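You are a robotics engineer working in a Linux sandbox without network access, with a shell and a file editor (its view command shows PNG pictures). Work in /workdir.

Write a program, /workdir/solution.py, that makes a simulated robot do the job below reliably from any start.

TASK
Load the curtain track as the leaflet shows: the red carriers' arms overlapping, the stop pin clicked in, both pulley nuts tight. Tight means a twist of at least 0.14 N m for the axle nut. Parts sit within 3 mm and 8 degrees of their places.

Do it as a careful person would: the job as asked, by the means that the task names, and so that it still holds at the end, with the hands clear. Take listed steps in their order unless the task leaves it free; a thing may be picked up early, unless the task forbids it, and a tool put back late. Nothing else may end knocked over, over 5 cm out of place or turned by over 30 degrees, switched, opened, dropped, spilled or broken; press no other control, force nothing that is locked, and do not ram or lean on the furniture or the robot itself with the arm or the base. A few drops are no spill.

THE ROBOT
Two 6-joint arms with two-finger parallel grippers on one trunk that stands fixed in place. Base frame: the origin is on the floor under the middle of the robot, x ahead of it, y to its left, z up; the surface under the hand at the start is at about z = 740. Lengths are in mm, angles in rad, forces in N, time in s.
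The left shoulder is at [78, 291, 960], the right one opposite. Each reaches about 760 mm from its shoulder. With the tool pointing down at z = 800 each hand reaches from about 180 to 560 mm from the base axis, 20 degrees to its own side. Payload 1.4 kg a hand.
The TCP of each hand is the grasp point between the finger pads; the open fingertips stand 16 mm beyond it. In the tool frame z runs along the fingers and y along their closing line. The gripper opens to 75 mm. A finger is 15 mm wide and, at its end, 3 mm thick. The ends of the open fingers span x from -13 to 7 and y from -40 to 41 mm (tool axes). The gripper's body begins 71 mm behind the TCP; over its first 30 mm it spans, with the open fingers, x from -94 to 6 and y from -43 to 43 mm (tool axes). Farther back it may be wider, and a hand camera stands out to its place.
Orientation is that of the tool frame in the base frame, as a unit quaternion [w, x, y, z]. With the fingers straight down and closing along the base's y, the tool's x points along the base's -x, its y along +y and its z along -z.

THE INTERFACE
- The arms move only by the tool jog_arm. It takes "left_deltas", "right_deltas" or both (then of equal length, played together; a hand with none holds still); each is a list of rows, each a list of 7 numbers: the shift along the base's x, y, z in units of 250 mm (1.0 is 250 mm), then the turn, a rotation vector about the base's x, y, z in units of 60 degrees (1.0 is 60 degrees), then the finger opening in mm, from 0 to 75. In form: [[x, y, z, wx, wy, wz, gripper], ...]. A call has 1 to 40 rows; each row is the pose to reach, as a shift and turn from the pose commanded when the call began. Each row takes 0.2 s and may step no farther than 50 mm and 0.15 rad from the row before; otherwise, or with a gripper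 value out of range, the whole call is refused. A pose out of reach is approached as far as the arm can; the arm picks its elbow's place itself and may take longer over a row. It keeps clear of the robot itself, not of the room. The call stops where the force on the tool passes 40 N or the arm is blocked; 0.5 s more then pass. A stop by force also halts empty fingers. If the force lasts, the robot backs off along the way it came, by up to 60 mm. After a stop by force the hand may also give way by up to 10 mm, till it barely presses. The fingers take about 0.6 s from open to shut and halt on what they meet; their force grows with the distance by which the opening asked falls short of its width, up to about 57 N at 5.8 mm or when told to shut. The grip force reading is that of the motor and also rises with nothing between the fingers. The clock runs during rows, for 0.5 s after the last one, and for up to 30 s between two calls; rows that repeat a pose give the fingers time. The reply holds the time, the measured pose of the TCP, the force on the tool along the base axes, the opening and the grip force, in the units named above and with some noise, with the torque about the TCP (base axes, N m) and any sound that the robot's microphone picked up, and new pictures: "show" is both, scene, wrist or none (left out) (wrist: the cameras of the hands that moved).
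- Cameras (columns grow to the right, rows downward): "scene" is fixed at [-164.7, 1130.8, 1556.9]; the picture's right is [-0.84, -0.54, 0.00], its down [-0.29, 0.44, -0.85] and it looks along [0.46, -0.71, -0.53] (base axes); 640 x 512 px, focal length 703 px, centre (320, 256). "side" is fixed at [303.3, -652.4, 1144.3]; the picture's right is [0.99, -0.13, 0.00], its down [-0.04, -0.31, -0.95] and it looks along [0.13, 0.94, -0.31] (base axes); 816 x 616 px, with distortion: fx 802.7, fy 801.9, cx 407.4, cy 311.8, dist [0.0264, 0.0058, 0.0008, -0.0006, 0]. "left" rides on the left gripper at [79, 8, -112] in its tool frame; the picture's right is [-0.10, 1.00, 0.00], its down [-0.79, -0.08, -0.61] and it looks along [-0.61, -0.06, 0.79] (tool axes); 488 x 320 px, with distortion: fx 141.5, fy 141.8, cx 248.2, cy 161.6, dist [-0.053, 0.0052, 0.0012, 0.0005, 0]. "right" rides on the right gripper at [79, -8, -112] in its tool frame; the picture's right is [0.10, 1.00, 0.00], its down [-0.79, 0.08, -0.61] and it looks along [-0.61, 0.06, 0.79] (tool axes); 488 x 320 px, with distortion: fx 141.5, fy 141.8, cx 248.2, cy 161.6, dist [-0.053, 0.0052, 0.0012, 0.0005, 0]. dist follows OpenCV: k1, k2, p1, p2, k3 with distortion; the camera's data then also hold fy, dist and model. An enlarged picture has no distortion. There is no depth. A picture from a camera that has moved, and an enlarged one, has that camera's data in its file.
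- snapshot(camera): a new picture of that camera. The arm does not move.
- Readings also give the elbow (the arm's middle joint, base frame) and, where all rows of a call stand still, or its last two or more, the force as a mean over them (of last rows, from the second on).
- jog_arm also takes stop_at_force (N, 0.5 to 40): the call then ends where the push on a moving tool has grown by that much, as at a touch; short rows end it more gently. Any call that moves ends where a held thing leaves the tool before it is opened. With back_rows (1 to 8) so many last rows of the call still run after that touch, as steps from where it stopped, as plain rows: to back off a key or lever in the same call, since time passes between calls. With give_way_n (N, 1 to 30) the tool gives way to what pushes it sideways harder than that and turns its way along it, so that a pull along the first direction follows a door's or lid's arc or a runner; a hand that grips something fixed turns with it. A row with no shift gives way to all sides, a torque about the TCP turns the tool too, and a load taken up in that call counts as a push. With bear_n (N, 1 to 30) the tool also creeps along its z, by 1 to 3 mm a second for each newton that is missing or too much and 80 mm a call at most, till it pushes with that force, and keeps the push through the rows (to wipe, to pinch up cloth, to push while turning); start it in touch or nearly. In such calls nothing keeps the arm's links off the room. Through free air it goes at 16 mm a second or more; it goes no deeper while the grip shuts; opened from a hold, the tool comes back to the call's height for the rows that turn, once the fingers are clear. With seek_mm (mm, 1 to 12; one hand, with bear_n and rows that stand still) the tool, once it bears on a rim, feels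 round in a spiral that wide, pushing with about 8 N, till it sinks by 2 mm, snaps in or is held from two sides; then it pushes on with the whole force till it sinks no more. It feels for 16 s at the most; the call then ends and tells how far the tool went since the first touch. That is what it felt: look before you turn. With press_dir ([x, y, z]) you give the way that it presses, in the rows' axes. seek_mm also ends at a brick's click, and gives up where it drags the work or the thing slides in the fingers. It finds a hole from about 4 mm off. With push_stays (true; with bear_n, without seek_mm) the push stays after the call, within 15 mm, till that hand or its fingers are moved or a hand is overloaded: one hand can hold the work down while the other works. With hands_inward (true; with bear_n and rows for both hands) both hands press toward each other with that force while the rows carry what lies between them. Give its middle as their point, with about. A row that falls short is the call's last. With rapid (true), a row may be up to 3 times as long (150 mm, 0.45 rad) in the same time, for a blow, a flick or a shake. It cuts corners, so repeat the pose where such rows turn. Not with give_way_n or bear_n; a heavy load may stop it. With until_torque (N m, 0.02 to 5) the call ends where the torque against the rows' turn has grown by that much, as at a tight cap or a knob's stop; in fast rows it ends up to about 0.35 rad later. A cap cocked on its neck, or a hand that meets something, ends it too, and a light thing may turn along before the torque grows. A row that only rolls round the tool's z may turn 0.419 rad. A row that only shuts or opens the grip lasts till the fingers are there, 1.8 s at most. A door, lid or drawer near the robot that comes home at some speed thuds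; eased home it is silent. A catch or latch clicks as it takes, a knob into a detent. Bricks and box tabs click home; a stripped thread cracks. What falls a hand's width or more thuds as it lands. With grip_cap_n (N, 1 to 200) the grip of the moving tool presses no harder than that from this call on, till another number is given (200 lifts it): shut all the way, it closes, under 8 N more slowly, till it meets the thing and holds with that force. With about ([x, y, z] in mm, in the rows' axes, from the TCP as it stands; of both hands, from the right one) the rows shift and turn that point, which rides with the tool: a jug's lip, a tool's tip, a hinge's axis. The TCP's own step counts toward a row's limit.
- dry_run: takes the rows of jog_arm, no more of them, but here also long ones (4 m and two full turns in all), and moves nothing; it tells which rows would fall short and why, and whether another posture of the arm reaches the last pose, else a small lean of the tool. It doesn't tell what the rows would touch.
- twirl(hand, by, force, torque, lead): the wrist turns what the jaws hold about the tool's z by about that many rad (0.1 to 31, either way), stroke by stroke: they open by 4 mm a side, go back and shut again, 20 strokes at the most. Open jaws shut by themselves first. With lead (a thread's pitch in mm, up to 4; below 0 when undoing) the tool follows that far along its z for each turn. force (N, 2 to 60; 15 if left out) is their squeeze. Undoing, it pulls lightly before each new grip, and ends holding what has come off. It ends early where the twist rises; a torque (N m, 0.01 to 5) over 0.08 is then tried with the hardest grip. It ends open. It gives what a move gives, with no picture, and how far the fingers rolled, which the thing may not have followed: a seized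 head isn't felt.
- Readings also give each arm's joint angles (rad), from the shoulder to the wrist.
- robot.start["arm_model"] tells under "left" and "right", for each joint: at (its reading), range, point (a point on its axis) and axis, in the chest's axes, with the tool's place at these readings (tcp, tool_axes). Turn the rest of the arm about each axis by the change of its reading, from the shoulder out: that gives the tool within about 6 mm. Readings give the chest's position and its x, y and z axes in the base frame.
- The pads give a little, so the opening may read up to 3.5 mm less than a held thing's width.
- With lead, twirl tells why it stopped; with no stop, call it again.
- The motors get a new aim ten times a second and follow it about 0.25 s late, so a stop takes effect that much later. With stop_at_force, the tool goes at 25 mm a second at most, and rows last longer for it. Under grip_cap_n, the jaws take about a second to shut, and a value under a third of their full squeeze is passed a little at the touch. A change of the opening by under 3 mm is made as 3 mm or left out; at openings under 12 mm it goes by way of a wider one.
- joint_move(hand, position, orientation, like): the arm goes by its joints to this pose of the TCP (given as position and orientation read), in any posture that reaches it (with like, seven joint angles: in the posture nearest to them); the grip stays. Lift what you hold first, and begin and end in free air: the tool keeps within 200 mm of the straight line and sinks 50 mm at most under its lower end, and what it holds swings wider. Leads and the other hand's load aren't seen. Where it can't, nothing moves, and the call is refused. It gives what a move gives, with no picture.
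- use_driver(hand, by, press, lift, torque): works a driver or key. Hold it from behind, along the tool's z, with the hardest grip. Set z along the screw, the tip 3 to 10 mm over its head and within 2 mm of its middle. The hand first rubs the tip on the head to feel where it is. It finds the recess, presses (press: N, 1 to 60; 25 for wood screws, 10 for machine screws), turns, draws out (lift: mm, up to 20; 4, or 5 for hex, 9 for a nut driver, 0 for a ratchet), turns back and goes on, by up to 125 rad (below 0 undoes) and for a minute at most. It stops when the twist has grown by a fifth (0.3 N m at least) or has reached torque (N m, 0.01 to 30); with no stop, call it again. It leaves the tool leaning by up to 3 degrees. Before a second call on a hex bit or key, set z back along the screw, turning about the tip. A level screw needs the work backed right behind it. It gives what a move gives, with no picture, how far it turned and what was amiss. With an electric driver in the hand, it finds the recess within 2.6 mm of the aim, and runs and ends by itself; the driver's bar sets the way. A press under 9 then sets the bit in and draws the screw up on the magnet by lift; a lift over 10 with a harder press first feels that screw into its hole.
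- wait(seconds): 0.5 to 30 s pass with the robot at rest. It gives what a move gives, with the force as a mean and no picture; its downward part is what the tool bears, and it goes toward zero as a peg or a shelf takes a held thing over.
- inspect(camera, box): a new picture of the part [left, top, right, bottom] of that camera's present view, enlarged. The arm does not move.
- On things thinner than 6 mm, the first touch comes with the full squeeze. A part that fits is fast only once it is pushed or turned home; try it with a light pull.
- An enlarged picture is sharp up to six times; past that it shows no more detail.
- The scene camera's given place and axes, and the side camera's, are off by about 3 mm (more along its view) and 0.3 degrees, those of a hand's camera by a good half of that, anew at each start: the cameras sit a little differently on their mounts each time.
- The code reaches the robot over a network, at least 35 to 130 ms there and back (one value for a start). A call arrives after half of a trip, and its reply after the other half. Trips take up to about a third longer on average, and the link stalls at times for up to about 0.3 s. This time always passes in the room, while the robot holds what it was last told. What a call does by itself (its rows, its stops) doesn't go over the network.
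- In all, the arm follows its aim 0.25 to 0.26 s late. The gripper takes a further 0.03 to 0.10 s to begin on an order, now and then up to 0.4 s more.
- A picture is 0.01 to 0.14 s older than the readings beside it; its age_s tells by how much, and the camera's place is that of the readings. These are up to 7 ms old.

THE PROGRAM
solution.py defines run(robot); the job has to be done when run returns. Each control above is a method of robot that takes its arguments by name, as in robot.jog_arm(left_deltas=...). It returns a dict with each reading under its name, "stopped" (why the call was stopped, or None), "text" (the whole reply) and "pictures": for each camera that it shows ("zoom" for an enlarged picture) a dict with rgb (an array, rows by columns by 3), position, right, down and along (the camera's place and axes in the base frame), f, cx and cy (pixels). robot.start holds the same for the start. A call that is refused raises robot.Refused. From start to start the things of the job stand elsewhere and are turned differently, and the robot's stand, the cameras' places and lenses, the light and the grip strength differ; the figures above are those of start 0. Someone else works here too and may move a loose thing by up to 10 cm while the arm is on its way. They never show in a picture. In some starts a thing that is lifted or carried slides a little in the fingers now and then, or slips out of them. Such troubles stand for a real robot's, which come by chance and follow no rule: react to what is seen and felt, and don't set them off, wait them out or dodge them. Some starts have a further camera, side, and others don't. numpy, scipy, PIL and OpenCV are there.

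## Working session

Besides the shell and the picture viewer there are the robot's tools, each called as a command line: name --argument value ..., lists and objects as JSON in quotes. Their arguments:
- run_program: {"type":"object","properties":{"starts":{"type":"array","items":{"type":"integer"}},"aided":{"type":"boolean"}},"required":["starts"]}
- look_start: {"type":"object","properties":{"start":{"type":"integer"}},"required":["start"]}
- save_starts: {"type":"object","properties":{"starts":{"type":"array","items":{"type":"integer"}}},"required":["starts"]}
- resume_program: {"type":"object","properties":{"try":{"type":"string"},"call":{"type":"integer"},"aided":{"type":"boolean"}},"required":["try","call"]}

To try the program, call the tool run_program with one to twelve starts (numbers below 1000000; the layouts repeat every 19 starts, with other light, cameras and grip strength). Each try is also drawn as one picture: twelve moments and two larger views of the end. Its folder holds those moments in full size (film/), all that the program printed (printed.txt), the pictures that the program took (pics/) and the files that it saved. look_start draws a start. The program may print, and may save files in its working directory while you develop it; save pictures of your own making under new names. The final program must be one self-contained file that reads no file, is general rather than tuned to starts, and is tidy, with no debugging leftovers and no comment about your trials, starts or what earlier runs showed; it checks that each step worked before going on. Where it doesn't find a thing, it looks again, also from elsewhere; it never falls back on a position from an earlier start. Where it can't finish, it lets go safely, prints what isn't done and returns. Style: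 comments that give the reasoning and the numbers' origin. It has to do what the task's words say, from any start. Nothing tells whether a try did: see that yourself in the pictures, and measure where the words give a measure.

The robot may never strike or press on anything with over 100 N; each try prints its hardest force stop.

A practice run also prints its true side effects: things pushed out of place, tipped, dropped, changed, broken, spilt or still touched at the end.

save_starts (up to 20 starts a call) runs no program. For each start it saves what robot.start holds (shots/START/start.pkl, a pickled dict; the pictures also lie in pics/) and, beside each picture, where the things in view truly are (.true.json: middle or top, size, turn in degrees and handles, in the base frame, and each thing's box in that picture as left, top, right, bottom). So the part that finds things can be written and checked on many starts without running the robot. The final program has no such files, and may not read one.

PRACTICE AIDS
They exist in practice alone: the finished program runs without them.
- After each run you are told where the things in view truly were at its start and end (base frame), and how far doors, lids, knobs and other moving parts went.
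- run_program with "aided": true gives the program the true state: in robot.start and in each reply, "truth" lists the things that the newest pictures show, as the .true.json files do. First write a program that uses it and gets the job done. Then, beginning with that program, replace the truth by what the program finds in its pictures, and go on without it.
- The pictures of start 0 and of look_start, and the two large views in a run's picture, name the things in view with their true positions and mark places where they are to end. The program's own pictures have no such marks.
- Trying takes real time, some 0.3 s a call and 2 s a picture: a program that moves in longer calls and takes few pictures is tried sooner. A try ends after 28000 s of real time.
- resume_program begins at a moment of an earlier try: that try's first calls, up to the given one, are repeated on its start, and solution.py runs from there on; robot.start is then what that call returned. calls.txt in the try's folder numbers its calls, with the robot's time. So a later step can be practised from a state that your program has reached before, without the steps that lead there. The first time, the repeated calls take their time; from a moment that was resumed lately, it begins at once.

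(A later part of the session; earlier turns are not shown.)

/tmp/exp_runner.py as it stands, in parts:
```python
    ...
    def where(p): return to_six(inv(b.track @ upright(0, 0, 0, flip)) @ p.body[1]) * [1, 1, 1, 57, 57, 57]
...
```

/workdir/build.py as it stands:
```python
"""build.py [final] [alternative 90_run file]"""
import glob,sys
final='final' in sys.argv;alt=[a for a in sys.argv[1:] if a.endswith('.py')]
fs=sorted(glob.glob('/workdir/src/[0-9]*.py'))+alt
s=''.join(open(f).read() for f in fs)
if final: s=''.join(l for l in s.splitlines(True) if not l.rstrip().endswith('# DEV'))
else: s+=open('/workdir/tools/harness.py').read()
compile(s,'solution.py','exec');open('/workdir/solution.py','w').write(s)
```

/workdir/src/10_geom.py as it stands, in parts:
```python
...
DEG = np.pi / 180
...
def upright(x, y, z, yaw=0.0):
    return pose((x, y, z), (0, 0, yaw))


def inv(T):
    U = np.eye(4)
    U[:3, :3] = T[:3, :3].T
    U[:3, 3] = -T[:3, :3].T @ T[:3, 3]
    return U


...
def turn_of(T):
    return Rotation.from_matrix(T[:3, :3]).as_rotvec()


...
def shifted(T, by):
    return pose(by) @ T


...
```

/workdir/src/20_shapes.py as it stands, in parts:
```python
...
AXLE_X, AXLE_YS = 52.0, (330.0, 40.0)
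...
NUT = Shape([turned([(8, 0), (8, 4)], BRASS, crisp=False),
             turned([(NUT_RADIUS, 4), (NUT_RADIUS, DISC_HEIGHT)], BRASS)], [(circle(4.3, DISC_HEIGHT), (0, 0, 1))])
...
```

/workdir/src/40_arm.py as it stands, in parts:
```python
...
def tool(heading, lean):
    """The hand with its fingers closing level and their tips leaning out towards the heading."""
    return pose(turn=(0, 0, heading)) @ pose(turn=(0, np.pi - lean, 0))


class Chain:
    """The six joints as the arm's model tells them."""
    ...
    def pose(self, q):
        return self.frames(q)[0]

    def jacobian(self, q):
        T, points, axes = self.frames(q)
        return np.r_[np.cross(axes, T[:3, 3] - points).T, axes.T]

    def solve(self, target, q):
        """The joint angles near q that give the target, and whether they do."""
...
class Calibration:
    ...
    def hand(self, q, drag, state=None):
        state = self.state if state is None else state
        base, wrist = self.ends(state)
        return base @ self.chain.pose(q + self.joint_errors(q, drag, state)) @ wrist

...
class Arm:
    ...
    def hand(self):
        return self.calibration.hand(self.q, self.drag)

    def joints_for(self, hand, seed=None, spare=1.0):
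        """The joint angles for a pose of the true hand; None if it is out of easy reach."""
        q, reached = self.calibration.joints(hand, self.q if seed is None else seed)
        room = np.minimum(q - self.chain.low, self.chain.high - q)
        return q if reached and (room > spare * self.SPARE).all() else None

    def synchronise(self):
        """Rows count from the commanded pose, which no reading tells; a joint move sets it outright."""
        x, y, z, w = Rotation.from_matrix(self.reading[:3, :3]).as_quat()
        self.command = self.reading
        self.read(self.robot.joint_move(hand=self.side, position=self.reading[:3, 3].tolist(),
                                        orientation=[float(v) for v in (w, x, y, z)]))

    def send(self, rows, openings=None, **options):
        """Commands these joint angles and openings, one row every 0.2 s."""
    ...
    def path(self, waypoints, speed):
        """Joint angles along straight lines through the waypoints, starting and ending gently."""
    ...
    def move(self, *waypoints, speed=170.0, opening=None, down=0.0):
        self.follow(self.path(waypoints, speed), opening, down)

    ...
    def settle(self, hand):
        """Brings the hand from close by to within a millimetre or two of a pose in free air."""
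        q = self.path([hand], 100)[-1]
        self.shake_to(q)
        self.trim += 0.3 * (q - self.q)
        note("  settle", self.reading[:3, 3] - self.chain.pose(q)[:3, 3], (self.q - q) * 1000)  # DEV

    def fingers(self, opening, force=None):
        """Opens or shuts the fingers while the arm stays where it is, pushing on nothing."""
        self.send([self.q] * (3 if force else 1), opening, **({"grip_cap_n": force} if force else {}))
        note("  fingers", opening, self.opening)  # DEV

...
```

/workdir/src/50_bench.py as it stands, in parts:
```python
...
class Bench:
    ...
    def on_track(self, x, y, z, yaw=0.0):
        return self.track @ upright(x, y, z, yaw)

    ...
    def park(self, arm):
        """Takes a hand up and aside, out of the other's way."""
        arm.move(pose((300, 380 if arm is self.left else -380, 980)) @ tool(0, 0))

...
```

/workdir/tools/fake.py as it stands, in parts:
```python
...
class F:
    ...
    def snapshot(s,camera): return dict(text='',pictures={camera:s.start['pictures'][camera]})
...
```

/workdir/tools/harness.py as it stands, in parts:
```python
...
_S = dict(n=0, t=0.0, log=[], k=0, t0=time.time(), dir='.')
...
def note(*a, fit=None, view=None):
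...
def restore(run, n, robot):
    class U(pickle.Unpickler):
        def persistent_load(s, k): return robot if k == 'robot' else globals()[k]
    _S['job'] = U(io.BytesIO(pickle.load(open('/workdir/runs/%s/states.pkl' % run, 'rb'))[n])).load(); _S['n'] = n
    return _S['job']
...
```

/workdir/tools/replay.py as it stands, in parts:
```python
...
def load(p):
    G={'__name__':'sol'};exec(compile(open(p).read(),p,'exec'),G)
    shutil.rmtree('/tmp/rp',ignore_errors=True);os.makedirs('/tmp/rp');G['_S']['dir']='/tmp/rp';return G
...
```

View /workdir/start0/pics/000_scene.png

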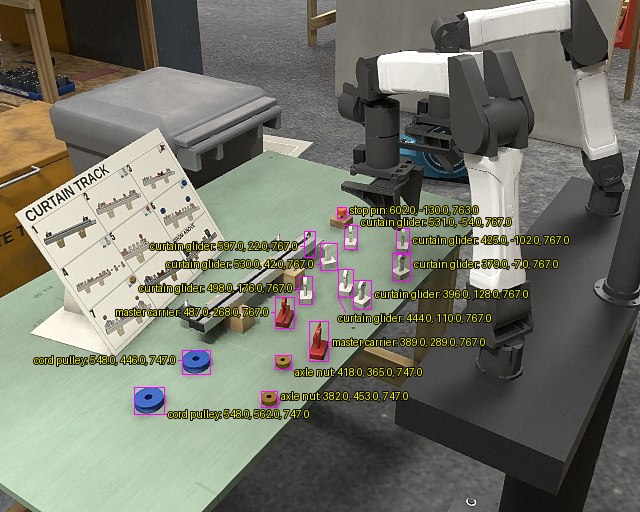

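```bash
cd /workdir && ls runs | tail -8; grep -E "STROKE|NUT|TEXT" runs/016_start6/dev.txt | cut -c1-220 | tail -40; ls runs/016_start6; tail -5 runs/016_start6/calls.txt | cut -c1-300
```

```text
010_start30
010_start36
011_start6
012_start6
013_start6
014_start6
015_start6
016_start6
299 512s STROKE 8 3 10.40 [0.3 -0.0 0.2] [1.8 1.1 0.3] [-0.02, -0.01, -0.04] [-0.9 -2.6 -5.8 -2.2 -12.5 -8.3] 
303 519s STROKE 8 8 9.90 [0.2 0.0 0.6] [-1.0 0.2 -0.2] [0.06, 0.08, 0.04] [-3.4 3.7 -15.1 5.7 -16.8 -16.3] 
307 526s STROKE 8 16 10.40 [0.4 0.3 0.8] [-2.4 -0.2 0.5] [0.08, 0.07, 0.06] [-4.2 5.0 -11.9 1.1 -23.4 -17.3] 
309 526s NUT [-0.0 0.2 55.3] 0.87 #2
317 540s STROKE 12 3 9.60 [0.3 -0.0 0.2] [-1.8 0.6 1.0] [-0.02, -0.08, 0.0] [-1.3 -2.5 -3.4 -2.0 -11.7 -8.2] 
321 546s STROKE 12 8 9.20 [0.3 0.1 0.5] [-1.0 -0.1 -0.1] [0.07, 0.09, 0.07] [-2.9 1.2 -6.9 0.2 -16.9 -12.6] 
325 554s STROKE 12 16 10.00 [0.5 -0.0 0.5] [1.3 1.2 -0.8] [0.08, 0.03, 0.07] [-3.2 6.5 -8.9 3.9 -19.1 -10.9] 
327 554s NUT [-0.0 0.1 55.3] 0.86 #4
335 567s STROKE 16 3 13.80 [0.1 0.1 0.6] [-0.3 0.6 -1.1] [0.01, -0.01, -0.01] [-2.2 -3.8 -1.0 -4.4 -13.1 -14.0] 
339 574s STROKE 16 8 12.10 [0.1 0.2 0.8] [2.5 -0.4 0.3] [0.1, 0.11, 0.09] [-4.4 -2.5 0.3 -6.3 -16.9 -20.0] 
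343 581s STROKE 16 16 13.70 [0.1 0.6 1.1] [0.8 0.8 0.7] [0.09, 0.09, 0.08] [-3.3 2.8 -4.3 -6.7 -19.0 -22.1] 
345 581s NUT [0.1 0.2 55.2] 0.84 #6
353 596s STROKE 22 3 18.50 [0.2 0.1 0.5] [0.7 -0.2 0.2] [-0.02, -0.05, -0.01] [-3.4 -3.5 -1.1 -3.1 -12.5 -13.2] 
357 603s STROKE 22 8 20.00 [0.1 0.1 0.7] [0.1 1.2 0.0] [0.02, 0.05, 0.05] [-3.4 1.1 -9.5 2.9 -14.7 -17.3] 
361 610s STROKE 22 16 20.50 [0.1 0.6 1.6] [0.3 -1.0 -0.3] [0.12, 0.18, 0.17] [-5.4 5.6 -8.0 -2.1 -23.9 -31.3] 
363 610s NUT [-0.0 0.1 55.3] 0.84 #8
371 624s STROKE 30 3 30.70 [0.0 -0.0 0.7] [0.3 -0.1 -0.1] [0.06, 0.08, 0.06] [-3.5 -1.8 -3.2 -2.0 -11.6 -18.2] 
375 630s STROKE 30 8 28.90 [0.2 0.1 0.5] [-0.7 1.4 -0.3] [0.04, 0.02, 0.03] [-4.6 0.6 -3.3 -2.4 -13.6 -15.4] 
379 638s STROKE 30 16 28.40 [0.0 0.4 1.5] [-0.2 0.0 0.4] [0.19, 0.13, 0.2] [-6.2 6.6 -10.2 0.7 -22.1 -31.7] 
381 638s NUT [0.0 0.1 55.3] 0.88 #10
389 652s STROKE 45 3 41.10 [-0.0 0.0 1.5] [0.1 0.8 1.3] [0.13, 0.15, 0.14] [-5.1 -4.0 1.0 -5.2 -20.8 -31.5] 
393 659s STROKE 45 8 40.10 [0.1 0.1 0.9] [-0.3 0.0 0.0] [0.06, 0.01, -0.01] [-2.7 -0.9 -3.4 -1.4 -15.0 -20.8] 
397 666s STROKE 45 16 37.90 [0.1 0.4 1.6] [1.0 1.2 -0.2] [0.27, 0.17, 0.18] [-3.8 6.8 -10.4 1.3 -23.9 -30.3] 
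399 666s NUT [0.1 0.1 55.3] 0.82 #12
407 680s STROKE 60 3 51.30 [0.1 0.0 1.7] [-2.0 -0.1 0.3] [0.19, 0.2, 0.2] [-4.6 -1.7 -3.2 -1.2 -23.0 -32.5] 
411 687s STROKE 60 8 51.90 [0.0 0.1 1.5] [1.3 -0.3 -0.5] [0.19, 0.2, 0.2] [-4.3 1.2 -5.6 1.8 -20.4 -29.3] 
415 695s STROKE 60 16 51.60 [0.2 0.3 1.0] [-0.1 0.9 0.3] [0.03, 0.01, -0.04] [-4.5 4.3 -6.5 0.7 -18.8 -20.4] 
417 695s NUT [-0.0 0.1 55.3] 0.85 #14
calls.txt
dev.txt
film
film.png
fits
log.pkl
moves.pkl
pics
printed.txt
solution.py
states.pkl
413 691.4 s wait
414 693.1 s wait
415 694.7 s wait
416 694.8 s inspect
417 695.0 s snapshot
```

```bash
cd /workdir && cat > src/90_run.py <<'EOF'


def run(robot):
    b = restore("016_start6", 417, robot)
    arm = b.left
    AY = 330
    part = max([p for p in b.parts if p.shape is NUT], key=lambda p: p.T[2, 3])
    z = 55.4
    def at(z, az): return b.on_track(AXLE_X, AY, z + 3.5) @ tool(az * DEG, 36 * DEG) @ pose((-6, 0, -15))
    def tr():
        r = robot.snapshot(camera="left")
        return [t for t in r["truth"] if "nut" in t["name"] and t["centre"][2] > 780]
    note(tr())
    for rep in range(3):
        arm.fingers(38)
        arm.move(at(z, 35)); arm.settle(at(z + 1, 35))
        arm.fingers(0, 200)
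        H = arm.hand; A = b.on_track(AXLE_X, AY, 0)
        for turn in range(4, 72, 4):
            goal = A @ upright(0, 0, 0, -turn * DEG) @ inv(A) @ H
            try: arm.move(goal, speed=60)
            except Failure: break
            qc = arm.chain.solve(arm.command, arm.q)[0]
            t = tr()
            note("STROKE", rep, turn, _S['last'].get('left_finger_force'), arm.opening, turn_of(arm.hand @ inv(goal))[2] / DEG, arm.torque[2], (qc - arm.q) * 1000, [x["yaw"] for x in t])
EOF
python build.py; grep -m1 -A30 '"things"' runs/016_start6/pics/$(ls runs/016_start6/pics | grep true | tail -1) | head -5 | cut -c1-600
```

```text
grep: runs/016_start6/pics/: Is a directory
```

resume_program --try "016_start6" --call 417 --aided true

```text
start 6: the program ran to its end; ended at 793 s after 98 calls; force stops 0; side effects: ct nut0 is still touched; picture: runs/017_start6/film.png
truly, at the start (base frame, mm): curtain glider middle [530.0, 226.0, 767.0], turned -87.0 degrees; curtain glider middle [422.0, 53.0, 767.0], turned -105.0 degrees; curtain glider middle [415.0, -14.0, 767.0], turned -81.0 degrees; curtain glider middle [421.0, -115.0, 767.0], turned -68.0 degrees; master carrier middle [476.0, 401.0, 767.0], turned -71.0 degrees; master carrier middle [402.0, 238.0, 767.0], turned 72.0 degrees; curtain glider middle [430.0, 130.0, 767.0], turned -113.0 degrees; curtain glider middle [489.0, 168.0, 767.0], turned -104.0 degrees; curtain glider middle [518.0, 81.0, 767.0], turned -88.0 degrees; curtain glider middle [522.0, -30.0, 767.0], turned -102.0 degrees; cord pulley middle [556.0, 454.0, 747.0], turned -54.0 degrees; cord pulley middle [436.0, 518.0, 747.0], turned -67.0 degrees; stop pin middle [602.0, -130.0, 763.0], turned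 -90.0 degrees; axle nut middle [384.0, 368.0, 747.0], turned 174.0 degrees; axle nut middle [387.0, 454.0, 747.0], turned 151.0 degrees
truly, at the end (base frame, mm): curtain glider middle [530.0, 226.0, 767.0], turned -87.0 degrees; curtain glider middle [422.0, 53.0, 767.0], turned -105.0 degrees; curtain glider middle [415.0, -14.0, 767.0], turned -81.0 degrees; curtain glider middle [421.0, -115.0, 767.0], turned -68.0 degrees; master carrier middle [476.0, 401.0, 767.0], turned -71.0 degrees; master carrier middle [402.0, 238.0, 767.0], turned 72.0 degrees; curtain glider middle [430.0, 130.0, 767.0], turned -113.0 degrees; curtain glider middle [489.0, 168.0, 767.0], turned -104.0 degrees; curtain glider middle [518.0, 81.0, 767.0], turned -88.0 degrees; curtain glider middle [522.0, -30.0, 767.0], turned -102.0 degrees; cord pulley middle [630.0, 375.0, 788.0], turned -65.0 degrees; cord pulley middle [436.0, 518.0, 747.0], turned -67.0 degrees; stop pin middle [602.0, -130.0, 763.0], turned -90.0 degrees; axle nut middle [629.0, 375.0, 803.0], turned 154.0 degrees; axle nut middle [387.0, 454.0, 747.0], turned 151.0 degrees; curtain track leaflet middle [801.0, 109.0, 873.0], turned -69.0 degrees
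```

```bash
cd /workdir && grep -vE "^[0-9]+ [0-9]+s   " runs/017_start6/dev.txt | cut -c1-420 | head -70
```

```text
418 0s [{'name': 'axle nut', 'centre': [629.0, 375.0, 803.0], 'size': [26.0, 26.0, 14.0], 'yaw': 154.0, 'tilt': 0, 'foot_top_z': [796.0, 810.0]}] 
424 704s STROKE 0 4 None 24.80 1.34 0.30 [-4.2 -9.7 -2.7 -0.1 -19.8 -28.4] [154.0] 
426 706s STROKE 0 8 None 24.60 1.73 0.16 [-5.3 -8.3 1.4 -3.9 -24.0 -34.3] [154.0] 
428 708s STROKE 0 12 None 24.40 0.92 0.07 [-2.9 -12.4 6.3 -2.9 -15.4 -19.5] [154.0] 
430 709s STROKE 0 16 None 24.00 1.09 0.13 [-2.2 -11.8 4.4 2.0 -15.3 -22.9] [154.0] 
432 711s STROKE 0 20 None 24.00 2.44 0.45 [-5.9 -10.7 4.0 6.3 -32.9 -43.7] [154.0] 
434 713s STROKE 0 24 None 24.20 3.04 0.52 [-7.8 -6.9 -2.7 16.9 -39.9 -53.6] [154.0] 
436 714s STROKE 0 28 None 24.40 2.84 0.49 [-6.0 -4.3 -6.9 23.3 -33.0 -51.8] [154.0] 
438 716s STROKE 0 32 None 24.40 2.15 0.37 [-5.0 -2.6 -10.2 31.9 -25.4 -41.8] [154.0] 
439 718s TEXT stopped in row 5 (left hand): the held thing left the tool; the commanded pose is now the measured one 
445 727s STROKE 1 4 None 24.40 1.21 0.07 [-1.6 -16.5 11.0 -12.2 -17.9 -23.8] [159.0] 
447 729s STROKE 1 8 None 24.20 0.95 0.11 [-0.6 -14.7 6.5 -4.3 -13.5 -19.5] [159.0] 
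449 731s STROKE 1 12 None 24.00 1.31 0.20 [-4.5 -13.7 6.2 -1.0 -22.1 -26.1] [159.0] 
451 732s STROKE 1 16 None 24.00 1.88 0.19 [-5.0 -13.9 9.1 -1.9 -27.4 -33.8] [156.0] 
453 734s STROKE 1 20 None 24.00 2.40 0.40 [-4.9 -9.9 3.8 3.0 -31.6 -42.8] [154.0] 
455 736s STROKE 1 24 None 24.40 3.07 0.55 [-7.6 -6.0 -4.0 13.4 -42.8 -52.0] [154.0] 
457 738s STROKE 1 28 None 24.60 2.47 0.44 [-7.0 -3.9 -5.9 14.3 -36.1 -42.6] [154.0] 
459 740s STROKE 1 32 None 24.80 2.06 0.31 [-5.4 -0.9 -11.0 18.5 -28.6 -37.7] [154.0] 
461 741s STROKE 1 36 None 24.60 1.33 0.18 [-3.7 3.9 -13.5 12.1 -19.9 -26.6] [154.0] 
463 743s STROKE 1 40 None 24.40 1.19 0.09 [-5.0 12.0 -23.8 20.5 -22.0 -23.4] [154.0] 
465 745s STROKE 1 44 None 24.20 1.07 0.12 [-5.2 10.4 -11.6 8.0 -21.6 -21.3] [154.0] 
467 746s STROKE 1 48 None 24.00 1.74 0.27 [-6.0 6.8 -6.9 2.9 -27.5 -33.0] [154.0] 
469 748s STROKE 1 52 None 24.40 2.78 0.49 [-6.9 12.5 -16.1 12.6 -35.8 -51.3] [154.0] 
471 750s STROKE 1 56 None 24.40 2.66 0.52 [-6.6 10.5 -8.2 2.9 -37.7 -48.4] [154.0] 
473 752s STROKE 1 60 None 24.60 2.32 0.38 [-4.9 11.1 -6.0 -2.0 -32.8 -43.0] [154.0] 
475 753s STROKE 1 64 None 24.80 1.67 0.25 [-4.9 8.0 1.5 -7.6 -29.2 -32.4] [154.0] 
477 755s STROKE 1 68 None 24.60 1.35 0.18 [-5.6 12.8 -6.7 1.4 -26.6 -28.0] [154.0] 
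483 765s STROKE 2 4 None 24.60 1.93 0.22 [-5.4 -22.8 21.2 -22.7 -25.0 -38.5] [154.0] 
485 767s STROKE 2 8 None 24.60 1.47 0.15 [-3.0 -21.4 20.8 -20.1 -20.4 -28.1] [154.0] 
487 768s STROKE 2 12 None 24.40 0.90 0.08 [-1.7 -22.3 18.3 -12.8 -14.2 -18.0] [154.0] 
489 770s STROKE 2 16 None 24.00 1.47 0.14 [-3.5 -16.2 8.0 -0.9 -21.6 -27.4] [154.0] 
491 772s STROKE 2 20 None 24.00 2.53 0.45 [-6.4 -9.8 0.8 11.6 -33.4 -44.7] [154.0] 
493 774s STROKE 2 24 None 24.40 3.08 0.60 [-6.3 -8.1 0.4 11.7 -37.3 -53.8] [154.0] 
495 775s STROKE 2 28 None 24.60 2.34 0.41 [-5.3 -10.0 4.9 7.6 -28.2 -43.0] [154.0] 
497 777s STROKE 2 32 None 24.80 2.08 0.33 [-3.9 -9.0 2.1 10.9 -23.5 -39.6] [154.0] 
499 779s STROKE 2 36 None 24.60 1.79 0.21 [-4.7 -4.6 -2.1 11.4 -23.5 -34.5] [154.0] 
501 781s STROKE 2 40 None 24.40 0.88 0.14 [-3.8 -0.7 -6.0 11.3 -15.1 -18.9] [154.0] 
503 782s STROKE 2 44 None 24.20 0.98 0.06 [-4.2 3.6 -9.0 10.5 -15.6 -21.9] [154.0] 
505 784s STROKE 2 48 None 24.00 1.80 0.35 [-4.6 6.7 -9.8 9.8 -23.7 -34.5] [154.0] 
507 786s STROKE 2 52 None 24.40 2.57 0.53 [-6.5 4.5 0.9 -2.1 -31.7 -48.5] [154.0] 
509 787s STROKE 2 56 None 24.40 2.50 0.46 [-6.2 7.5 -8.6 5.5 -33.5 -46.4] [154.0] 
511 789s STROKE 2 60 None 24.60 2.43 0.41 [-6.1 9.2 -5.5 1.4 -33.2 -45.7] [154.0] 
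513 791s STROKE 2 64 None 24.80 1.86 0.27 [-4.8 9.7 -4.9 -1.3 -29.0 -35.4] [154.0] 
515 793s STROKE 2 68 None 24.60 1.19 0.20 [-3.1 13.1 -8.8 2.1 -24.1 -22.8] [154.0] 
515 793s END real 240 cpu 2 
```

```bash
cd /workdir && cat > /tmp/lag.py <<'EOF'
import pickle,glob,numpy as np
np.set_printoptions(precision=1,suppress=True,linewidth=200)
FR=np.array([5,18,12,12,8,8])*1e-3
for d in sorted(glob.glob('/workdir/runs/01[0-5]*')):
    M=pickle.load(open(d+'/moves.pkl','rb'))
    L={(j,s):[] for j in range(6) for s in(1,-1)}
    for m in M:
        if m[0]!='left' or len(m)<7: continue
        q0,rows,trim=m[1],m[2],m[3]; q=m[-2]
        if len(m)>7 and m[5]: continue
        dq=np.diff(rows,axis=0,prepend=[q0])[-1]
        cmd=rows[-1]+FR*np.tanh(dq/.002)+trim
        for j in range(6):
            if abs(dq[j])>0.003: L[j,int(np.sign(dq[j]))].append((cmd-q)[j]*1e3)
    print(d[-11:],' | '.join('%5.1f±%3.1f %5.1f±%3.1f'%(np.median(L[j,1]),np.std(L[j,1]),np.median(L[j,-1]),np.std(L[j,-1])) for j in range(6)),len(M))
EOF
python /tmp/lag.py 2>/dev/null
```

```text
(no output)
```

```bash
cd /workdir && sed -i "s#glob.glob('/workdir/runs/01\[0-5\]\*')#[f[:-10] for f in glob.glob('/workdir/runs/01[0-5]*/moves.pkl')]#" /tmp/lag.py && python /tmp/lag.py 2>&1 | tail -20
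```

```text
numpy/_core/fromnumeric.py:3860: RuntimeWarning: Mean of empty slice.
  return _methods._mean(a, axis=axis, dtype=dtype,
numpy/_core/_methods.py:144: RuntimeWarning: invalid value encountered in scalar divide
  ret = ret.dtype.type(ret / rcount)
numpy/_core/_methods.py:222: RuntimeWarning: Degrees of freedom <= 0 for slice
  ret = _var(a, axis=axis, dtype=dtype, out=out, ddof=ddof,
numpy/_core/_methods.py:180: RuntimeWarning: invalid value encountered in divide
  arrmean = um.true_divide(arrmean, div, out=arrmean,
numpy/_core/_methods.py:214: RuntimeWarning: invalid value encountered in scalar divide
  ret = ret.dtype.type(ret / rcount)
/015_start6   4.5±1.0   nan±nan |  16.5±3.1   nan±nan |  10.1±5.5 -12.4±7.8 |   7.9±6.9 -15.5±5.9 |   9.2±2.4   nan±nan |   7.7±2.9   nan±nan 118
```

```bash
cd /workdir && cat > /tmp/lag.py <<'EOF'
import sys;sys.path.insert(0,'/workdir/tools')
from dev import *
import warnings;warnings.simplefilter('ignore')
def lags(d,side='left'):
    log=pickle.load(open(d+'/log.pkl','rb'));st=log[0][2]
    if 'arm_model' not in st: return None
    ch=Chain(st['arm_model'][side],np.array(st['chest position'],float))
    def rd(r):
        w,*x=r[side+'_orientation'];T=pose(r[side+'_position'],Rotation.from_quat([*x,w]).as_rotvec())
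        return T,ch.solve(T,np.array(r[side+'_joint angles'])[ch.real])[0]
    C=None;out=[];q=rd(st)[1]
    for n,k,r in log[1:]:
        if isinstance(r,str): continue
        if n=='joint_move' and k['hand']==side:
            w,*x=k['orientation'];C=pose(k['position'],Rotation.from_quat([*x,w]).as_rotvec());q=rd(r)[1]
        if n=='jog_arm' and side+'_deltas' in k and C is not None:
            R=k[side+'_deltas'];Ts=[]
            for row in R:
                T=pose(turn=np.array(row[3:6])*np.pi/3)@C;T[:3,3]=C[:3,3]+250*np.array(row[:3]);Ts.append(T)
            q1=rd(r)[1];qc=[ch.solve(T,q1)[0] for T in ([C]+Ts)[-3:]]
            out.append((q,q1,qc,len(R),r[side+'_contact_force']));C=Ts[-1];q=q1
    return out
if __name__=='__main__':
  for d in sorted(glob.glob('/workdir/runs/01[0-2]*')):
    M=lags(d)
    if not M: continue
    L={(j,s):[] for j in range(6) for s in(1,-1)}
    for q,q1,qc,n,f in M:
        for j in range(6):
            dq=(qc[-1]-qc[-2])[j]
            if abs(dq)>.003 and abs(q1-q)[j]>.01 and n>2: L[j,int(np.sign(dq))].append((qc[-1]-q1)[j]*1e3)
    print(d[-11:],' | '.join('%5.1f±%3.1f %5.1f±%3.1f'%(np.median(L[j,1]),np.std(L[j,1]),np.median(L[j,-1]),np.std(L[j,-1])) for j in range(6)),len(M))
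EOF
OMP_NUM_THREADS=1 python /tmp/lag.py 2>&1 | tail -20
```

```text
010_start19  -3.3±0.0   4.3±0.5 |  -3.5±0.0   1.2±3.2 |  -1.2±1.8   1.9±0.0 |   nan±nan  -0.2±2.5 |  -1.5±0.0   4.6±1.2 |  -0.9±0.0   1.6±1.4 5
010_start20  -1.7±2.3   1.4±0.8 |   7.5±0.0  -3.0±6.1 |  -2.5±7.1  -7.3±0.0 |   nan±nan   1.4±5.8 |  -4.6±0.0   5.9±3.4 |  -7.5±2.6   4.7±0.6 5
010_start21  -6.4±0.7   1.6±1.5 |  -2.2±0.0  -0.3±3.6 |   1.9±3.0  -1.0±0.0 |  -6.3±0.0  -0.1±3.3 |  -0.9±0.0   4.6±1.5 |  -7.9±3.2   0.5±1.9 5
010_start22  -2.0±0.2   3.9±0.7 |  -0.9±0.0   4.8±6.1 |  -7.3±3.5   1.8±0.0 |   nan±nan   2.1±2.5 |  -2.0±0.0   3.9±2.3 |  -0.4±1.4   4.0±0.7 5
010_start23   0.2±0.0   1.3±0.7 |   1.6±0.0   0.2±1.1 |  -5.8±2.6  -3.9±3.0 |  -0.3±0.0   1.3±3.2 |  -3.9±0.6   4.4±1.4 |  -4.9±0.0   2.9±3.2 5
010_start24  -2.5±0.0   3.5±0.5 |  -1.3±0.0  -0.9±1.9 |  -5.7±4.2  -0.4±0.0 |   nan±nan   1.1±3.4 |  -0.4±2.2   2.3±0.6 |  -2.2±0.0   5.5±2.2 5
010_start26  -3.7±0.0   3.0±2.3 |  -7.3±0.0   4.5±6.8 | -11.4±6.0  13.9±0.0 |   nan±nan   4.9±5.0 |  -0.9±1.9   1.7±0.3 |  -5.6±0.0   0.5±4.4 5
010_start27  -4.2±1.8   3.6±1.7 |  -2.3±0.0  -1.8±1.1 |  -1.3±8.2   1.8±0.0 |   nan±nan   3.7±3.5 |  -4.0±0.0   3.0±0.5 |  -3.5±1.1   1.4±1.7 5
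010_start28  -1.8±0.6   3.8±3.0 |   2.4±0.0   1.4±4.8 |  -3.6±1.0   0.3±0.0 |   1.9±0.0   1.6±1.7 |  -2.9±0.0   4.1±0.2 |  -5.0±1.4   5.9±1.5 5
010_start29   0.2±0.0   2.6±2.1 |   4.1±0.0  -3.0±7.8 |  -5.4±9.1  -3.9±6.7 |   1.0±0.0   1.5±7.8 |   0.7±2.3   0.6±0.0 |  -0.7±0.0   6.9±2.4 5
010_start30  -4.4±1.2   0.8±2.7 |  -1.2±0.0   3.7±3.4 |  -1.7±4.8   5.0±0.0 |  -5.3±0.0   0.1±1.7 |  -2.9±0.0   1.6±1.0 |  -3.1±0.5  -0.6±1.2 5
010_start36  -6.5±2.2   4.2±2.1 |  -6.0±0.0   0.1±5.3 |  -4.0±2.9   6.4±0.0 |   nan±nan  -1.6±3.8 |  -4.6±0.0   3.0±3.1 |  -9.2±1.5   4.5±1.6 5
/011_start6  -5.4±38.4   3.1±2.4 |  -2.3±2.4  -0.2±4.2 |  -6.6±7.7   3.2±5.5 |  -0.1±8.3  -2.4±5.1 |   0.5±88.2   nan±nan | -10.3±28.2   5.5±1.6 16
/012_start6  -3.6±13.8   3.0±2.0 |  -2.5±2.9  -0.3±3.3 |  -2.2±5.1   1.8±5.3 |   4.7±14.1  -1.9±4.0 |   2.9±13.6   nan±nan |  -5.1±8.1   5.5±1.3 38
```

```bash
cd /workdir && cat > src/90_run.py <<'EOF'


def run(robot):
    b = Bench(robot)
    for arm in b.arms:
        arm.synchronise()
        b.park(arm)
    arm = b.left
    rng = np.random.default_rng(1)
    data = []
    lag = np.array([arm.FRICTION, arm.FRICTION])
    J = np.arange(6)
    def go(rows, still=None):
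        q0 = arm.q
        way = np.tanh(np.diff(rows, axis=0, prepend=[arm.q]) / (0.002 if still is None else 1e-5))
        cmds = rows + way * lag[(way > 0).astype(int), J]
        if still is not None: cmds[:, still] = arm.q[still]
        arm.send(cmds)
        push = cmds[-1] - arm.q
        side = (push > 0).astype(int)
        slid = ((arm.q - q0) * np.sign(push) > 7e-4) & (way[-1] * np.sign(push) > 0.8)
        lag[side, J] = np.where(slid, lag[side, J] + (0.5 if still is None else 0.8) * (abs(push) - lag[side, J]), np.maximum(lag[side, J], abs(push)))
        data.append((still is None, q0, rows, cmds, arm.q, lag.copy(), arm.chain.jacobian(arm.q)))
    for k in range(24):
        goal = pose((rng.uniform(500, 630), rng.uniform(30, 380), rng.uniform(850, 870))) @ tool(rng.uniform(-30, 10) * DEG, 37 * DEG)
        if arm.joints_for(goal) is None: continue
        go(arm.path([shifted(goal, (0, 0, 40))], 170))
        go(arm.path([goal], 50))
        errs = [arm.hand[:3, 3] - goal[:3, 3]]
        for i in range(5):
            g = arm.joints_for(goal)
            still = abs(g - arm.q) * np.linalg.norm(arm.chain.jacobian(g)[:3], axis=0) < 0.35
            go(np.array([g]), still)
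            errs.append(arm.hand[:3, 3] - goal[:3, 3])
        note("E", *errs, lag.ravel() * 1000)
    pickle.dump(data, open("data.pkl", "wb"))
EOF
python build.py
```

```text
(no output)
```

run_program --starts '[2,3,5]'

```text
start 2: the program ran to its end; ended at 191 s after 172 calls; force stops 0; side effects: none; picture: runs/018_start2/film.png
truly, at the start (base frame, mm): curtain glider middle [429.0, 137.0, 767.0], turned -82.0 degrees; curtain glider middle [532.0, 101.0, 767.0], turned -109.0 degrees; curtain glider middle [381.0, 26.0, 767.0], turned -104.0 degrees; curtain glider middle [448.0, -150.0, 767.0], turned -112.0 degrees; master carrier middle [396.0, 274.0, 767.0], turned -98.0 degrees; master carrier middle [493.0, 265.0, 767.0], turned 90.0 degrees; curtain glider middle [508.0, 161.0, 767.0], turned -95.0 degrees; curtain glider middle [549.0, 18.0, 767.0], turned -79.0 degrees; curtain glider middle [456.0, -12.0, 767.0], turned -84.0 degrees; curtain glider middle [564.0, -76.0, 767.0], turned -109.0 degrees; cord pulley middle [565.0, 433.0, 747.0], turned -79.0 degrees; cord pulley middle [491.0, 412.0, 747.0], turned -68.0 degrees; stop pin middle [602.0, -130.0, 763.0], turned -90.0 degrees; axle nut middle [385.0, 395.0, 747.0], turned 164.0 degrees; axle nut middle [375.0, 471.0, 747.0], turned -161.0 degrees
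truly, at the end (base frame, mm): curtain glider middle [429.0, 137.0, 767.0], turned -82.0 degrees; curtain glider middle [532.0, 101.0, 767.0], turned -109.0 degrees; curtain glider middle [381.0, 26.0, 767.0], turned -104.0 degrees; curtain glider middle [448.0, -150.0, 767.0], turned -112.0 degrees; master carrier middle [396.0, 274.0, 767.0], turned -98.0 degrees; master carrier middle [493.0, 265.0, 767.0], turned 90.0 degrees; curtain glider middle [508.0, 161.0, 767.0], turned -95.0 degrees; curtain glider middle [549.0, 18.0, 767.0], turned -79.0 degrees; curtain glider middle [456.0, -12.0, 767.0], turned -84.0 degrees; curtain glider middle [564.0, -76.0, 767.0], turned -109.0 degrees; cord pulley middle [565.0, 433.0, 747.0], turned -79.0 degrees; cord pulley middle [491.0, 412.0, 747.0], turned -68.0 degrees; stop pin middle [602.0, -130.0, 763.0], turned -90.0 degrees; axle nut middle [385.0, 395.0, 747.0], turned 164.0 degrees; axle nut middle [375.0, 471.0, 747.0], turned -161.0 degrees; curtain track leaflet middle [767.0, 130.0, 873.0], turned -81.0 degrees

start 3: the program ran to its end; ended at 197 s after 172 calls; force stops 0; side effects: none; picture: runs/018_start3/film.png
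truly, at the start (base frame, mm): curtain glider middle [475.0, 214.0, 767.0], turned -82.0 degrees; curtain glider middle [531.0, 34.0, 767.0], turned -77.0 degrees; curtain glider middle [412.0, 0.0, 767.0], turned -106.0 degrees; curtain glider middle [514.0, -125.0, 767.0], turned -118.0 degrees; master carrier middle [415.0, 245.0, 767.0], turned -115.0 degrees; master carrier middle [536.0, 208.0, 767.0], turned 98.0 degrees; curtain glider middle [495.0, 124.0, 767.0], turned -88.0 degrees; curtain glider middle [408.0, 171.0, 767.0], turned -58.0 degrees; curtain glider middle [525.0, -22.0, 767.0], turned -119.0 degrees; curtain glider middle [433.0, 58.0, 767.0], turned -128.0 degrees; cord pulley middle [572.0, 436.0, 747.0], turned -96.0 degrees; cord pulley middle [463.0, 514.0, 747.0], turned -84.0 degrees; stop pin middle [602.0, -130.0, 763.0], turned -90.0 degrees; axle nut middle [376.0, 344.0, 747.0], turned -156.0 degrees; axle nut middle [405.0, 405.0, 747.0], turned -153.0 degrees
truly, at the end (base frame, mm): curtain glider middle [475.0, 214.0, 767.0], turned -82.0 degrees; curtain glider middle [531.0, 34.0, 767.0], turned -77.0 degrees; curtain glider middle [412.0, 0.0, 767.0], turned -106.0 degrees; curtain glider middle [514.0, -125.0, 767.0], turned -118.0 degrees; master carrier middle [415.0, 245.0, 767.0], turned -115.0 degrees; master carrier middle [536.0, 208.0, 767.0], turned 98.0 degrees; curtain glider middle [495.0, 124.0, 767.0], turned -88.0 degrees; curtain glider middle [408.0, 171.0, 767.0], turned -58.0 degrees; curtain glider middle [525.0, -22.0, 767.0], turned -119.0 degrees; curtain glider middle [433.0, 58.0, 767.0], turned -128.0 degrees; cord pulley middle [572.0, 436.0, 747.0], turned -96.0 degrees; cord pulley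 middle [463.0, 514.0, 747.0], turned -84.0 degrees; stop pin middle [602.0, -130.0, 763.0], turned -90.0 degrees; axle nut middle [376.0, 344.0, 747.0], turned -156.0 degrees; axle nut middle [405.0, 405.0, 747.0], turned -153.0 degrees; curtain track leaflet middle [880.0, 258.0, 873.0], turned -96.0 degrees

start 5: the program ran to its end; ended at 187 s after 172 calls; force stops 0; side effects: none; picture: runs/018_start5/film.png
truly, at the start (base frame, mm): curtain glider middle [413.0, 160.0, 767.0], turned -104.0 degrees; curtain glider middle [362.0, 53.0, 767.0], turned -93.0 degrees; curtain glider middle [535.0, 50.0, 767.0], turned -73.0 degrees; curtain glider middle [454.0, -145.0, 767.0], turned -110.0 degrees; master carrier middle [405.0, 241.0, 767.0], turned -66.0 degrees; master carrier middle [516.0, 256.0, 767.0], turned 63.0 degrees; curtain glider middle [490.0, 142.0, 767.0], turned -101.0 degrees; curtain glider middle [449.0, 69.0, 767.0], turned -78.0 degrees; curtain glider middle [588.0, -47.0, 767.0], turned -79.0 degrees; curtain glider middle [463.0, 17.0, 767.0], turned -95.0 degrees; cord pulley middle [518.0, 374.0, 747.0], turned -110.0 degrees; cord pulley middle [581.0, 515.0, 747.0], turned -72.0 degrees; stop pin middle [602.0, -130.0, 763.0], turned -90.0 degrees; axle nut middle [421.0, 394.0, 747.0], turned -155.0 degrees; axle nut middle [371.0, 454.0, 747.0], turned 148.0 degrees
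truly, at the end (base frame, mm): curtain glider middle [413.0, 160.0, 767.0], turned -104.0 degrees; curtain glider middle [362.0, 53.0, 767.0], turned -93.0 degrees; curtain glider middle [535.0, 50.0, 767.0], turned -73.0 degrees; curtain glider middle [454.0, -145.0, 767.0], turned -110.0 degrees; master carrier middle [405.0, 241.0, 767.0], turned -66.0 degrees; master carrier middle [516.0, 256.0, 767.0], turned 63.0 degrees; curtain glider middle [490.0, 142.0, 767.0], turned -101.0 degrees; curtain glider middle [449.0, 69.0, 767.0], turned -78.0 degrees; curtain glider middle [588.0, -47.0, 767.0], turned -79.0 degrees; curtain glider middle [463.0, 17.0, 767.0], turned -95.0 degrees; cord pulley middle [518.0, 374.0, 747.0], turned -110.0 degrees; cord pulley middle [581.0, 515.0, 747.0], turned -72.0 degrees; stop pin middle [602.0, -130.0, 763.0], turned -90.0 degrees; axle nut middle [421.0, 394.0, 747.0], turned -155.0 degrees; axle nut middle [371.0, 454.0, 747.0], turned 148.0 degrees; curtain track leaflet middle [824.0, 332.0, 873.0], turned -98.0 degrees
```

```bash
cd /workdir && cat > /tmp/an.py <<'EOF'
import pickle,glob,sys,numpy as np
np.set_printoptions(precision=1,suppress=True,linewidth=200)
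for d in sorted(glob.glob('/workdir/runs/%s_*'%sys.argv[1])):
    D=pickle.load(open(d+'/data.pkl','rb'))
    E=np.array([x[6][:3]@(x[4]-x[2][-1]) for x in D]).reshape(-1,7,3)
    Q=np.array([(x[4]-x[2][-1])*1e3 for x in D]).reshape(-1,7,6)
    print(d)
    for i in range(7): print(i,E[:,i].mean(0),np.sqrt((E[:,i]**2).mean(0)),abs(E[:,i]).max(0),Q[:,i].std(0))
    L=np.array([x[5] for x in D])*1e3
    print(L.mean(0).ravel(),L.std(0).ravel())
for x in D[70:84]: print(int(x[0]),(x[2][-1]-x[1])*1e3,'push',(x[3][-1]-x[1])*1e3,'moved',(x[4]-x[1])*1e3,'lag',(x[3][-1]-x[4])*1e3)
EOF
python /tmp/an.py 018
```

```text
/workdir/runs/018_start2
0 [0.5 0.1 0.9] [1.8 1.5 2.2] [4.6 3.3 5.8] [3.3 4.6 8.9 5.1 4.1 4. ]
1 [-0.1  0.   0.2] [1.2 1.3 2. ] [2.3 3.3 4.8] [3.  4.6 7.5 6.9 3.8 2.1]
2 [-0.7  0.2 -0.7] [1.3 0.9 1.9] [3.1 1.9 6.1] [1.8 2.8 5.9 5.6 2.6 2.8]
3 [0.5 0.  0.3] [1.9 0.8 2.7] [5.5 1.7 7.4] [1.4 2.5 7.  6.3 2.2 2.6]
4 [ 0.1 -0.2 -0.3] [1.3 1.1 1.3] [3.1 3.1 3.1] [2.  2.3 4.  5.9 2.4 2.9]
5 [-0.1  0.2 -0.2] [1.7 1.1 1.9] [4.7 2.6 6.1] [1.8 2.1 6.8 6.5 1.8 2.9]
6 [-0.1  0.1 -0. ] [1.3 1.  2. ] [3.  2.4 7.2] [2.  1.9 6.  4.4 1.8 2.7]
[ 3.7 17.9 11.1  7.3  6.7  8.8  3.4 14.3  7.9  5.7  6.   7.6] [1.7 2.5 3.7 3.5 1.8 1.3 1.5 2.1 4.6 3.1 2.1 2. ]
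/workdir/runs/018_start3
0 [0.  0.1 0.1] [1.5 1.  1.5] [3.5 2.6 3.1] [2.4 5.3 9.  6.3 4.8 3.4]
1 [-0.  -0.1  0.1] [1.5 1.  2.1] [3.4 2.9 5. ] [2.6 4.  7.2 6.  4.3 1.9]
2 [-0.   0.1  0.7] [1.3 0.9 1.9] [3.8 2.  4.5] [1.4 3.  6.2 5.2 2.7 2. ]
3 [ 0.3 -0.2  0.1] [1.3 0.9 1.5] [3.5 2.3 3.3] [1.6 3.5 6.6 6.6 2.9 2.4]
4 [-0.3  0.2 -0.2] [1.3 1.  1.4] [2.9 2.5 3.6] [1.9 2.  5.8 6.5 2.4 2.3]
5 [-0.1 -0.  -0.2] [1.5 0.9 2. ] [3.4 2.3 5.9] [2.  1.7 6.7 5.7 1.8 2.4]
6 [-0.3  0.3 -0.6] [1.3 0.7 1.5] [3.4 1.4 3.9] [1.3 1.9 5.4 4.1 2.1 2. ]
[ 3.6 18.3 10.8  8.7  6.1  7.4  3.5 14.  10.   6.2  6.1  8. ] [1.4 2.1 4.6 3.9 2.4 1.4 1.4 2.1 4.  3.3 2.6 1.8]
/workdir/runs/018_start5
0 [0.6 0.1 0.3] [1.7 1.6 2.2] [3.6 3.4 7.2] [3.4 4.5 7.8 8.  4.1 3.5]
1 [-0.2  0.2  0.3] [1.1 1.2 1.6] [3.2 2.2 4. ] [2.5 3.3 5.9 6.6 2.9 2.5]
2 [-0.6 -0.1 -1. ] [1.3 0.7 1.4] [3.5 1.9 3.1] [1.4 3.1 5.7 6.9 1.9 2.4]
3 [-0.1  0.4 -0.2] [1.  1.  1.4] [2.8 2.  3.3] [1.6 1.9 3.1 4.9 2.7 2.5]
4 [0.  0.  0.1] [1.1 0.9 1.3] [3.3 2.  3.3] [2.  2.6 5.  4.3 2.8 2.4]
5 [-0.3  0.1 -0.1] [1.2 0.9 1.4] [4.1 2.4 4.5] [1.7 1.8 5.  5.2 2.4 2.7]
6 [-0.1  0.  -0.2] [1.5 0.9 1.6] [3.8 2.2 3.6] [2.1 2.5 4.8 5.6 1.5 2.6]
[ 3.6 17.1 11.3  7.8  5.3  9.3  3.3 13.3  8.4  7.2  7.1  6.8] [1.8 2.  4.  3.5 1.7 1.9 1.4 2.5 3.4 3.5 2.2 1.3]
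1 [-247.4  212.3 -516.4  325.4  -63.4  -92.8] push [-248.   223.9 -529.1  329.2  -68.4 -103.1] moved [-244.   210.5 -516.7  317.3  -60.8  -92.7] lag [ -4.   13.4 -12.4  11.9  -7.6 -10.3]
1 [  -3.1   45.3   92.6 -127.7   -2.6   -0.1] push [  -3.1   57.5  100.9 -130.6   -3.3   -0.2] moved [   0.1   44.3   92.7 -117.6    1.2    0.1] lag [ -3.2  13.2   8.3 -13.   -4.5  -0.3]
0 [ -3.5   0.9  -0.1 -10.1  -3.8  -0.2] push [ -6.7  13.8   0.  -18.  -10.2   0. ] moved [-0.7  0.4  1.  -9.7 -3.1 -1.3] lag [-6.  13.4 -1.  -8.3 -7.2  1.3]
0 [-2.8  0.5 -1.1 -0.4 -0.8  1.1] push [ -8.8   0.  -13.7   0.    0.    0. ] moved [-3.1 -0.2 -8.5  2.1  2.   1.4] lag [-5.7  0.2 -5.2 -2.1 -2.  -1.4]
0 [ 0.3  0.7  7.4 -2.5 -2.7 -0.3] push [  0.   14.1  15.7 -10.7  -9.8   0. ] moved [ 1.4  1.4  2.2 -5.3 -4.2  0.5] lag [-1.4 12.7 13.5 -5.5 -5.6 -0.5]
0 [-1.1 -0.7  5.2  2.8  1.4 -0.8] push [ -6.9 -16.9  17.7  10.6   0.    0. ] moved [-1.5 -2.7  6.2  6.6  4.6  0.5] lag [ -5.4 -14.2  11.5   4.   -4.6  -0.5]
0 [ 0.4  2.  -1.  -3.8 -3.2 -1.3] push [ 0.  14.9 -7.6 -9.8 -9.   0. ] moved [-0.2  2.3 -2.7 -0.4 -4.7 -0.6] lag [ 0.2 12.6 -4.9 -9.5 -4.3  0.6]
1 [ 296.1   68.2 -264.6  153.3  380.1  519.8] push [ 300.4   80.8 -269.8  158.1  387.1  526. ] moved [ 298.4   69.  -263.5  156.6  381.3  519.8] lag [ 2.1 11.9 -6.2  1.5  5.7  6.2]
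1 [  -2.2   35.9   97.4 -138.3   -1.2   -0. ] push [  -3.9   47.5  109.  -147.8   -1.4   -0. ] moved [  -2.4   37.3   88.7 -128.1   -1.1   -2.1] lag [ -1.5  10.3  20.3 -19.7  -0.3   2.1]
0 [  0.2  -1.4   8.6 -10.2  -0.1   2.1] push [  0.  -16.   24.6 -24.7   0.    0. ] moved [  0.4  -1.   12.4 -16.1  -1.    0.4] lag [ -0.4 -15.   12.2  -8.6   1.   -0.4]
0 [-0.2 -0.4 -3.7  5.8  0.9  1.7] push [ 0.   0.  -9.5  9.   0.   0. ] moved [ 1.2  1.1 -1.1  6.6  1.  -0.9] lag [-1.2 -1.1 -8.4  2.4 -1.   0.9]
0 [-1.4 -1.5 -2.6 -0.7 -0.1  2.6] push [ -6.8 -16.5 -10.5   0.    0.    0. ] moved [-3.9  0.  -3.3  1.3 -0.2  2.3] lag [ -2.9 -16.5  -7.2  -1.3   0.2  -2.3]
0 [ 2.6 -1.5  0.6 -2.   0.1  0.2] push [  5.7 -18.    0.  -11.9   0.    0. ] moved [ 2.2 -2.7  2.2 -8.9 -2.4 -1.8] lag [  3.6 -15.4  -2.2  -3.    2.4   1.8]
0 [ 0.4  1.1 -1.6  6.8  2.5  2.1] push [ 0.  12.4 -8.9  9.4  8.8  0. ] moved [ 2.   2.9 -3.5  5.5  2.4  1.5] lag [-2.   9.5 -5.4  3.9  6.4 -1.5]
```

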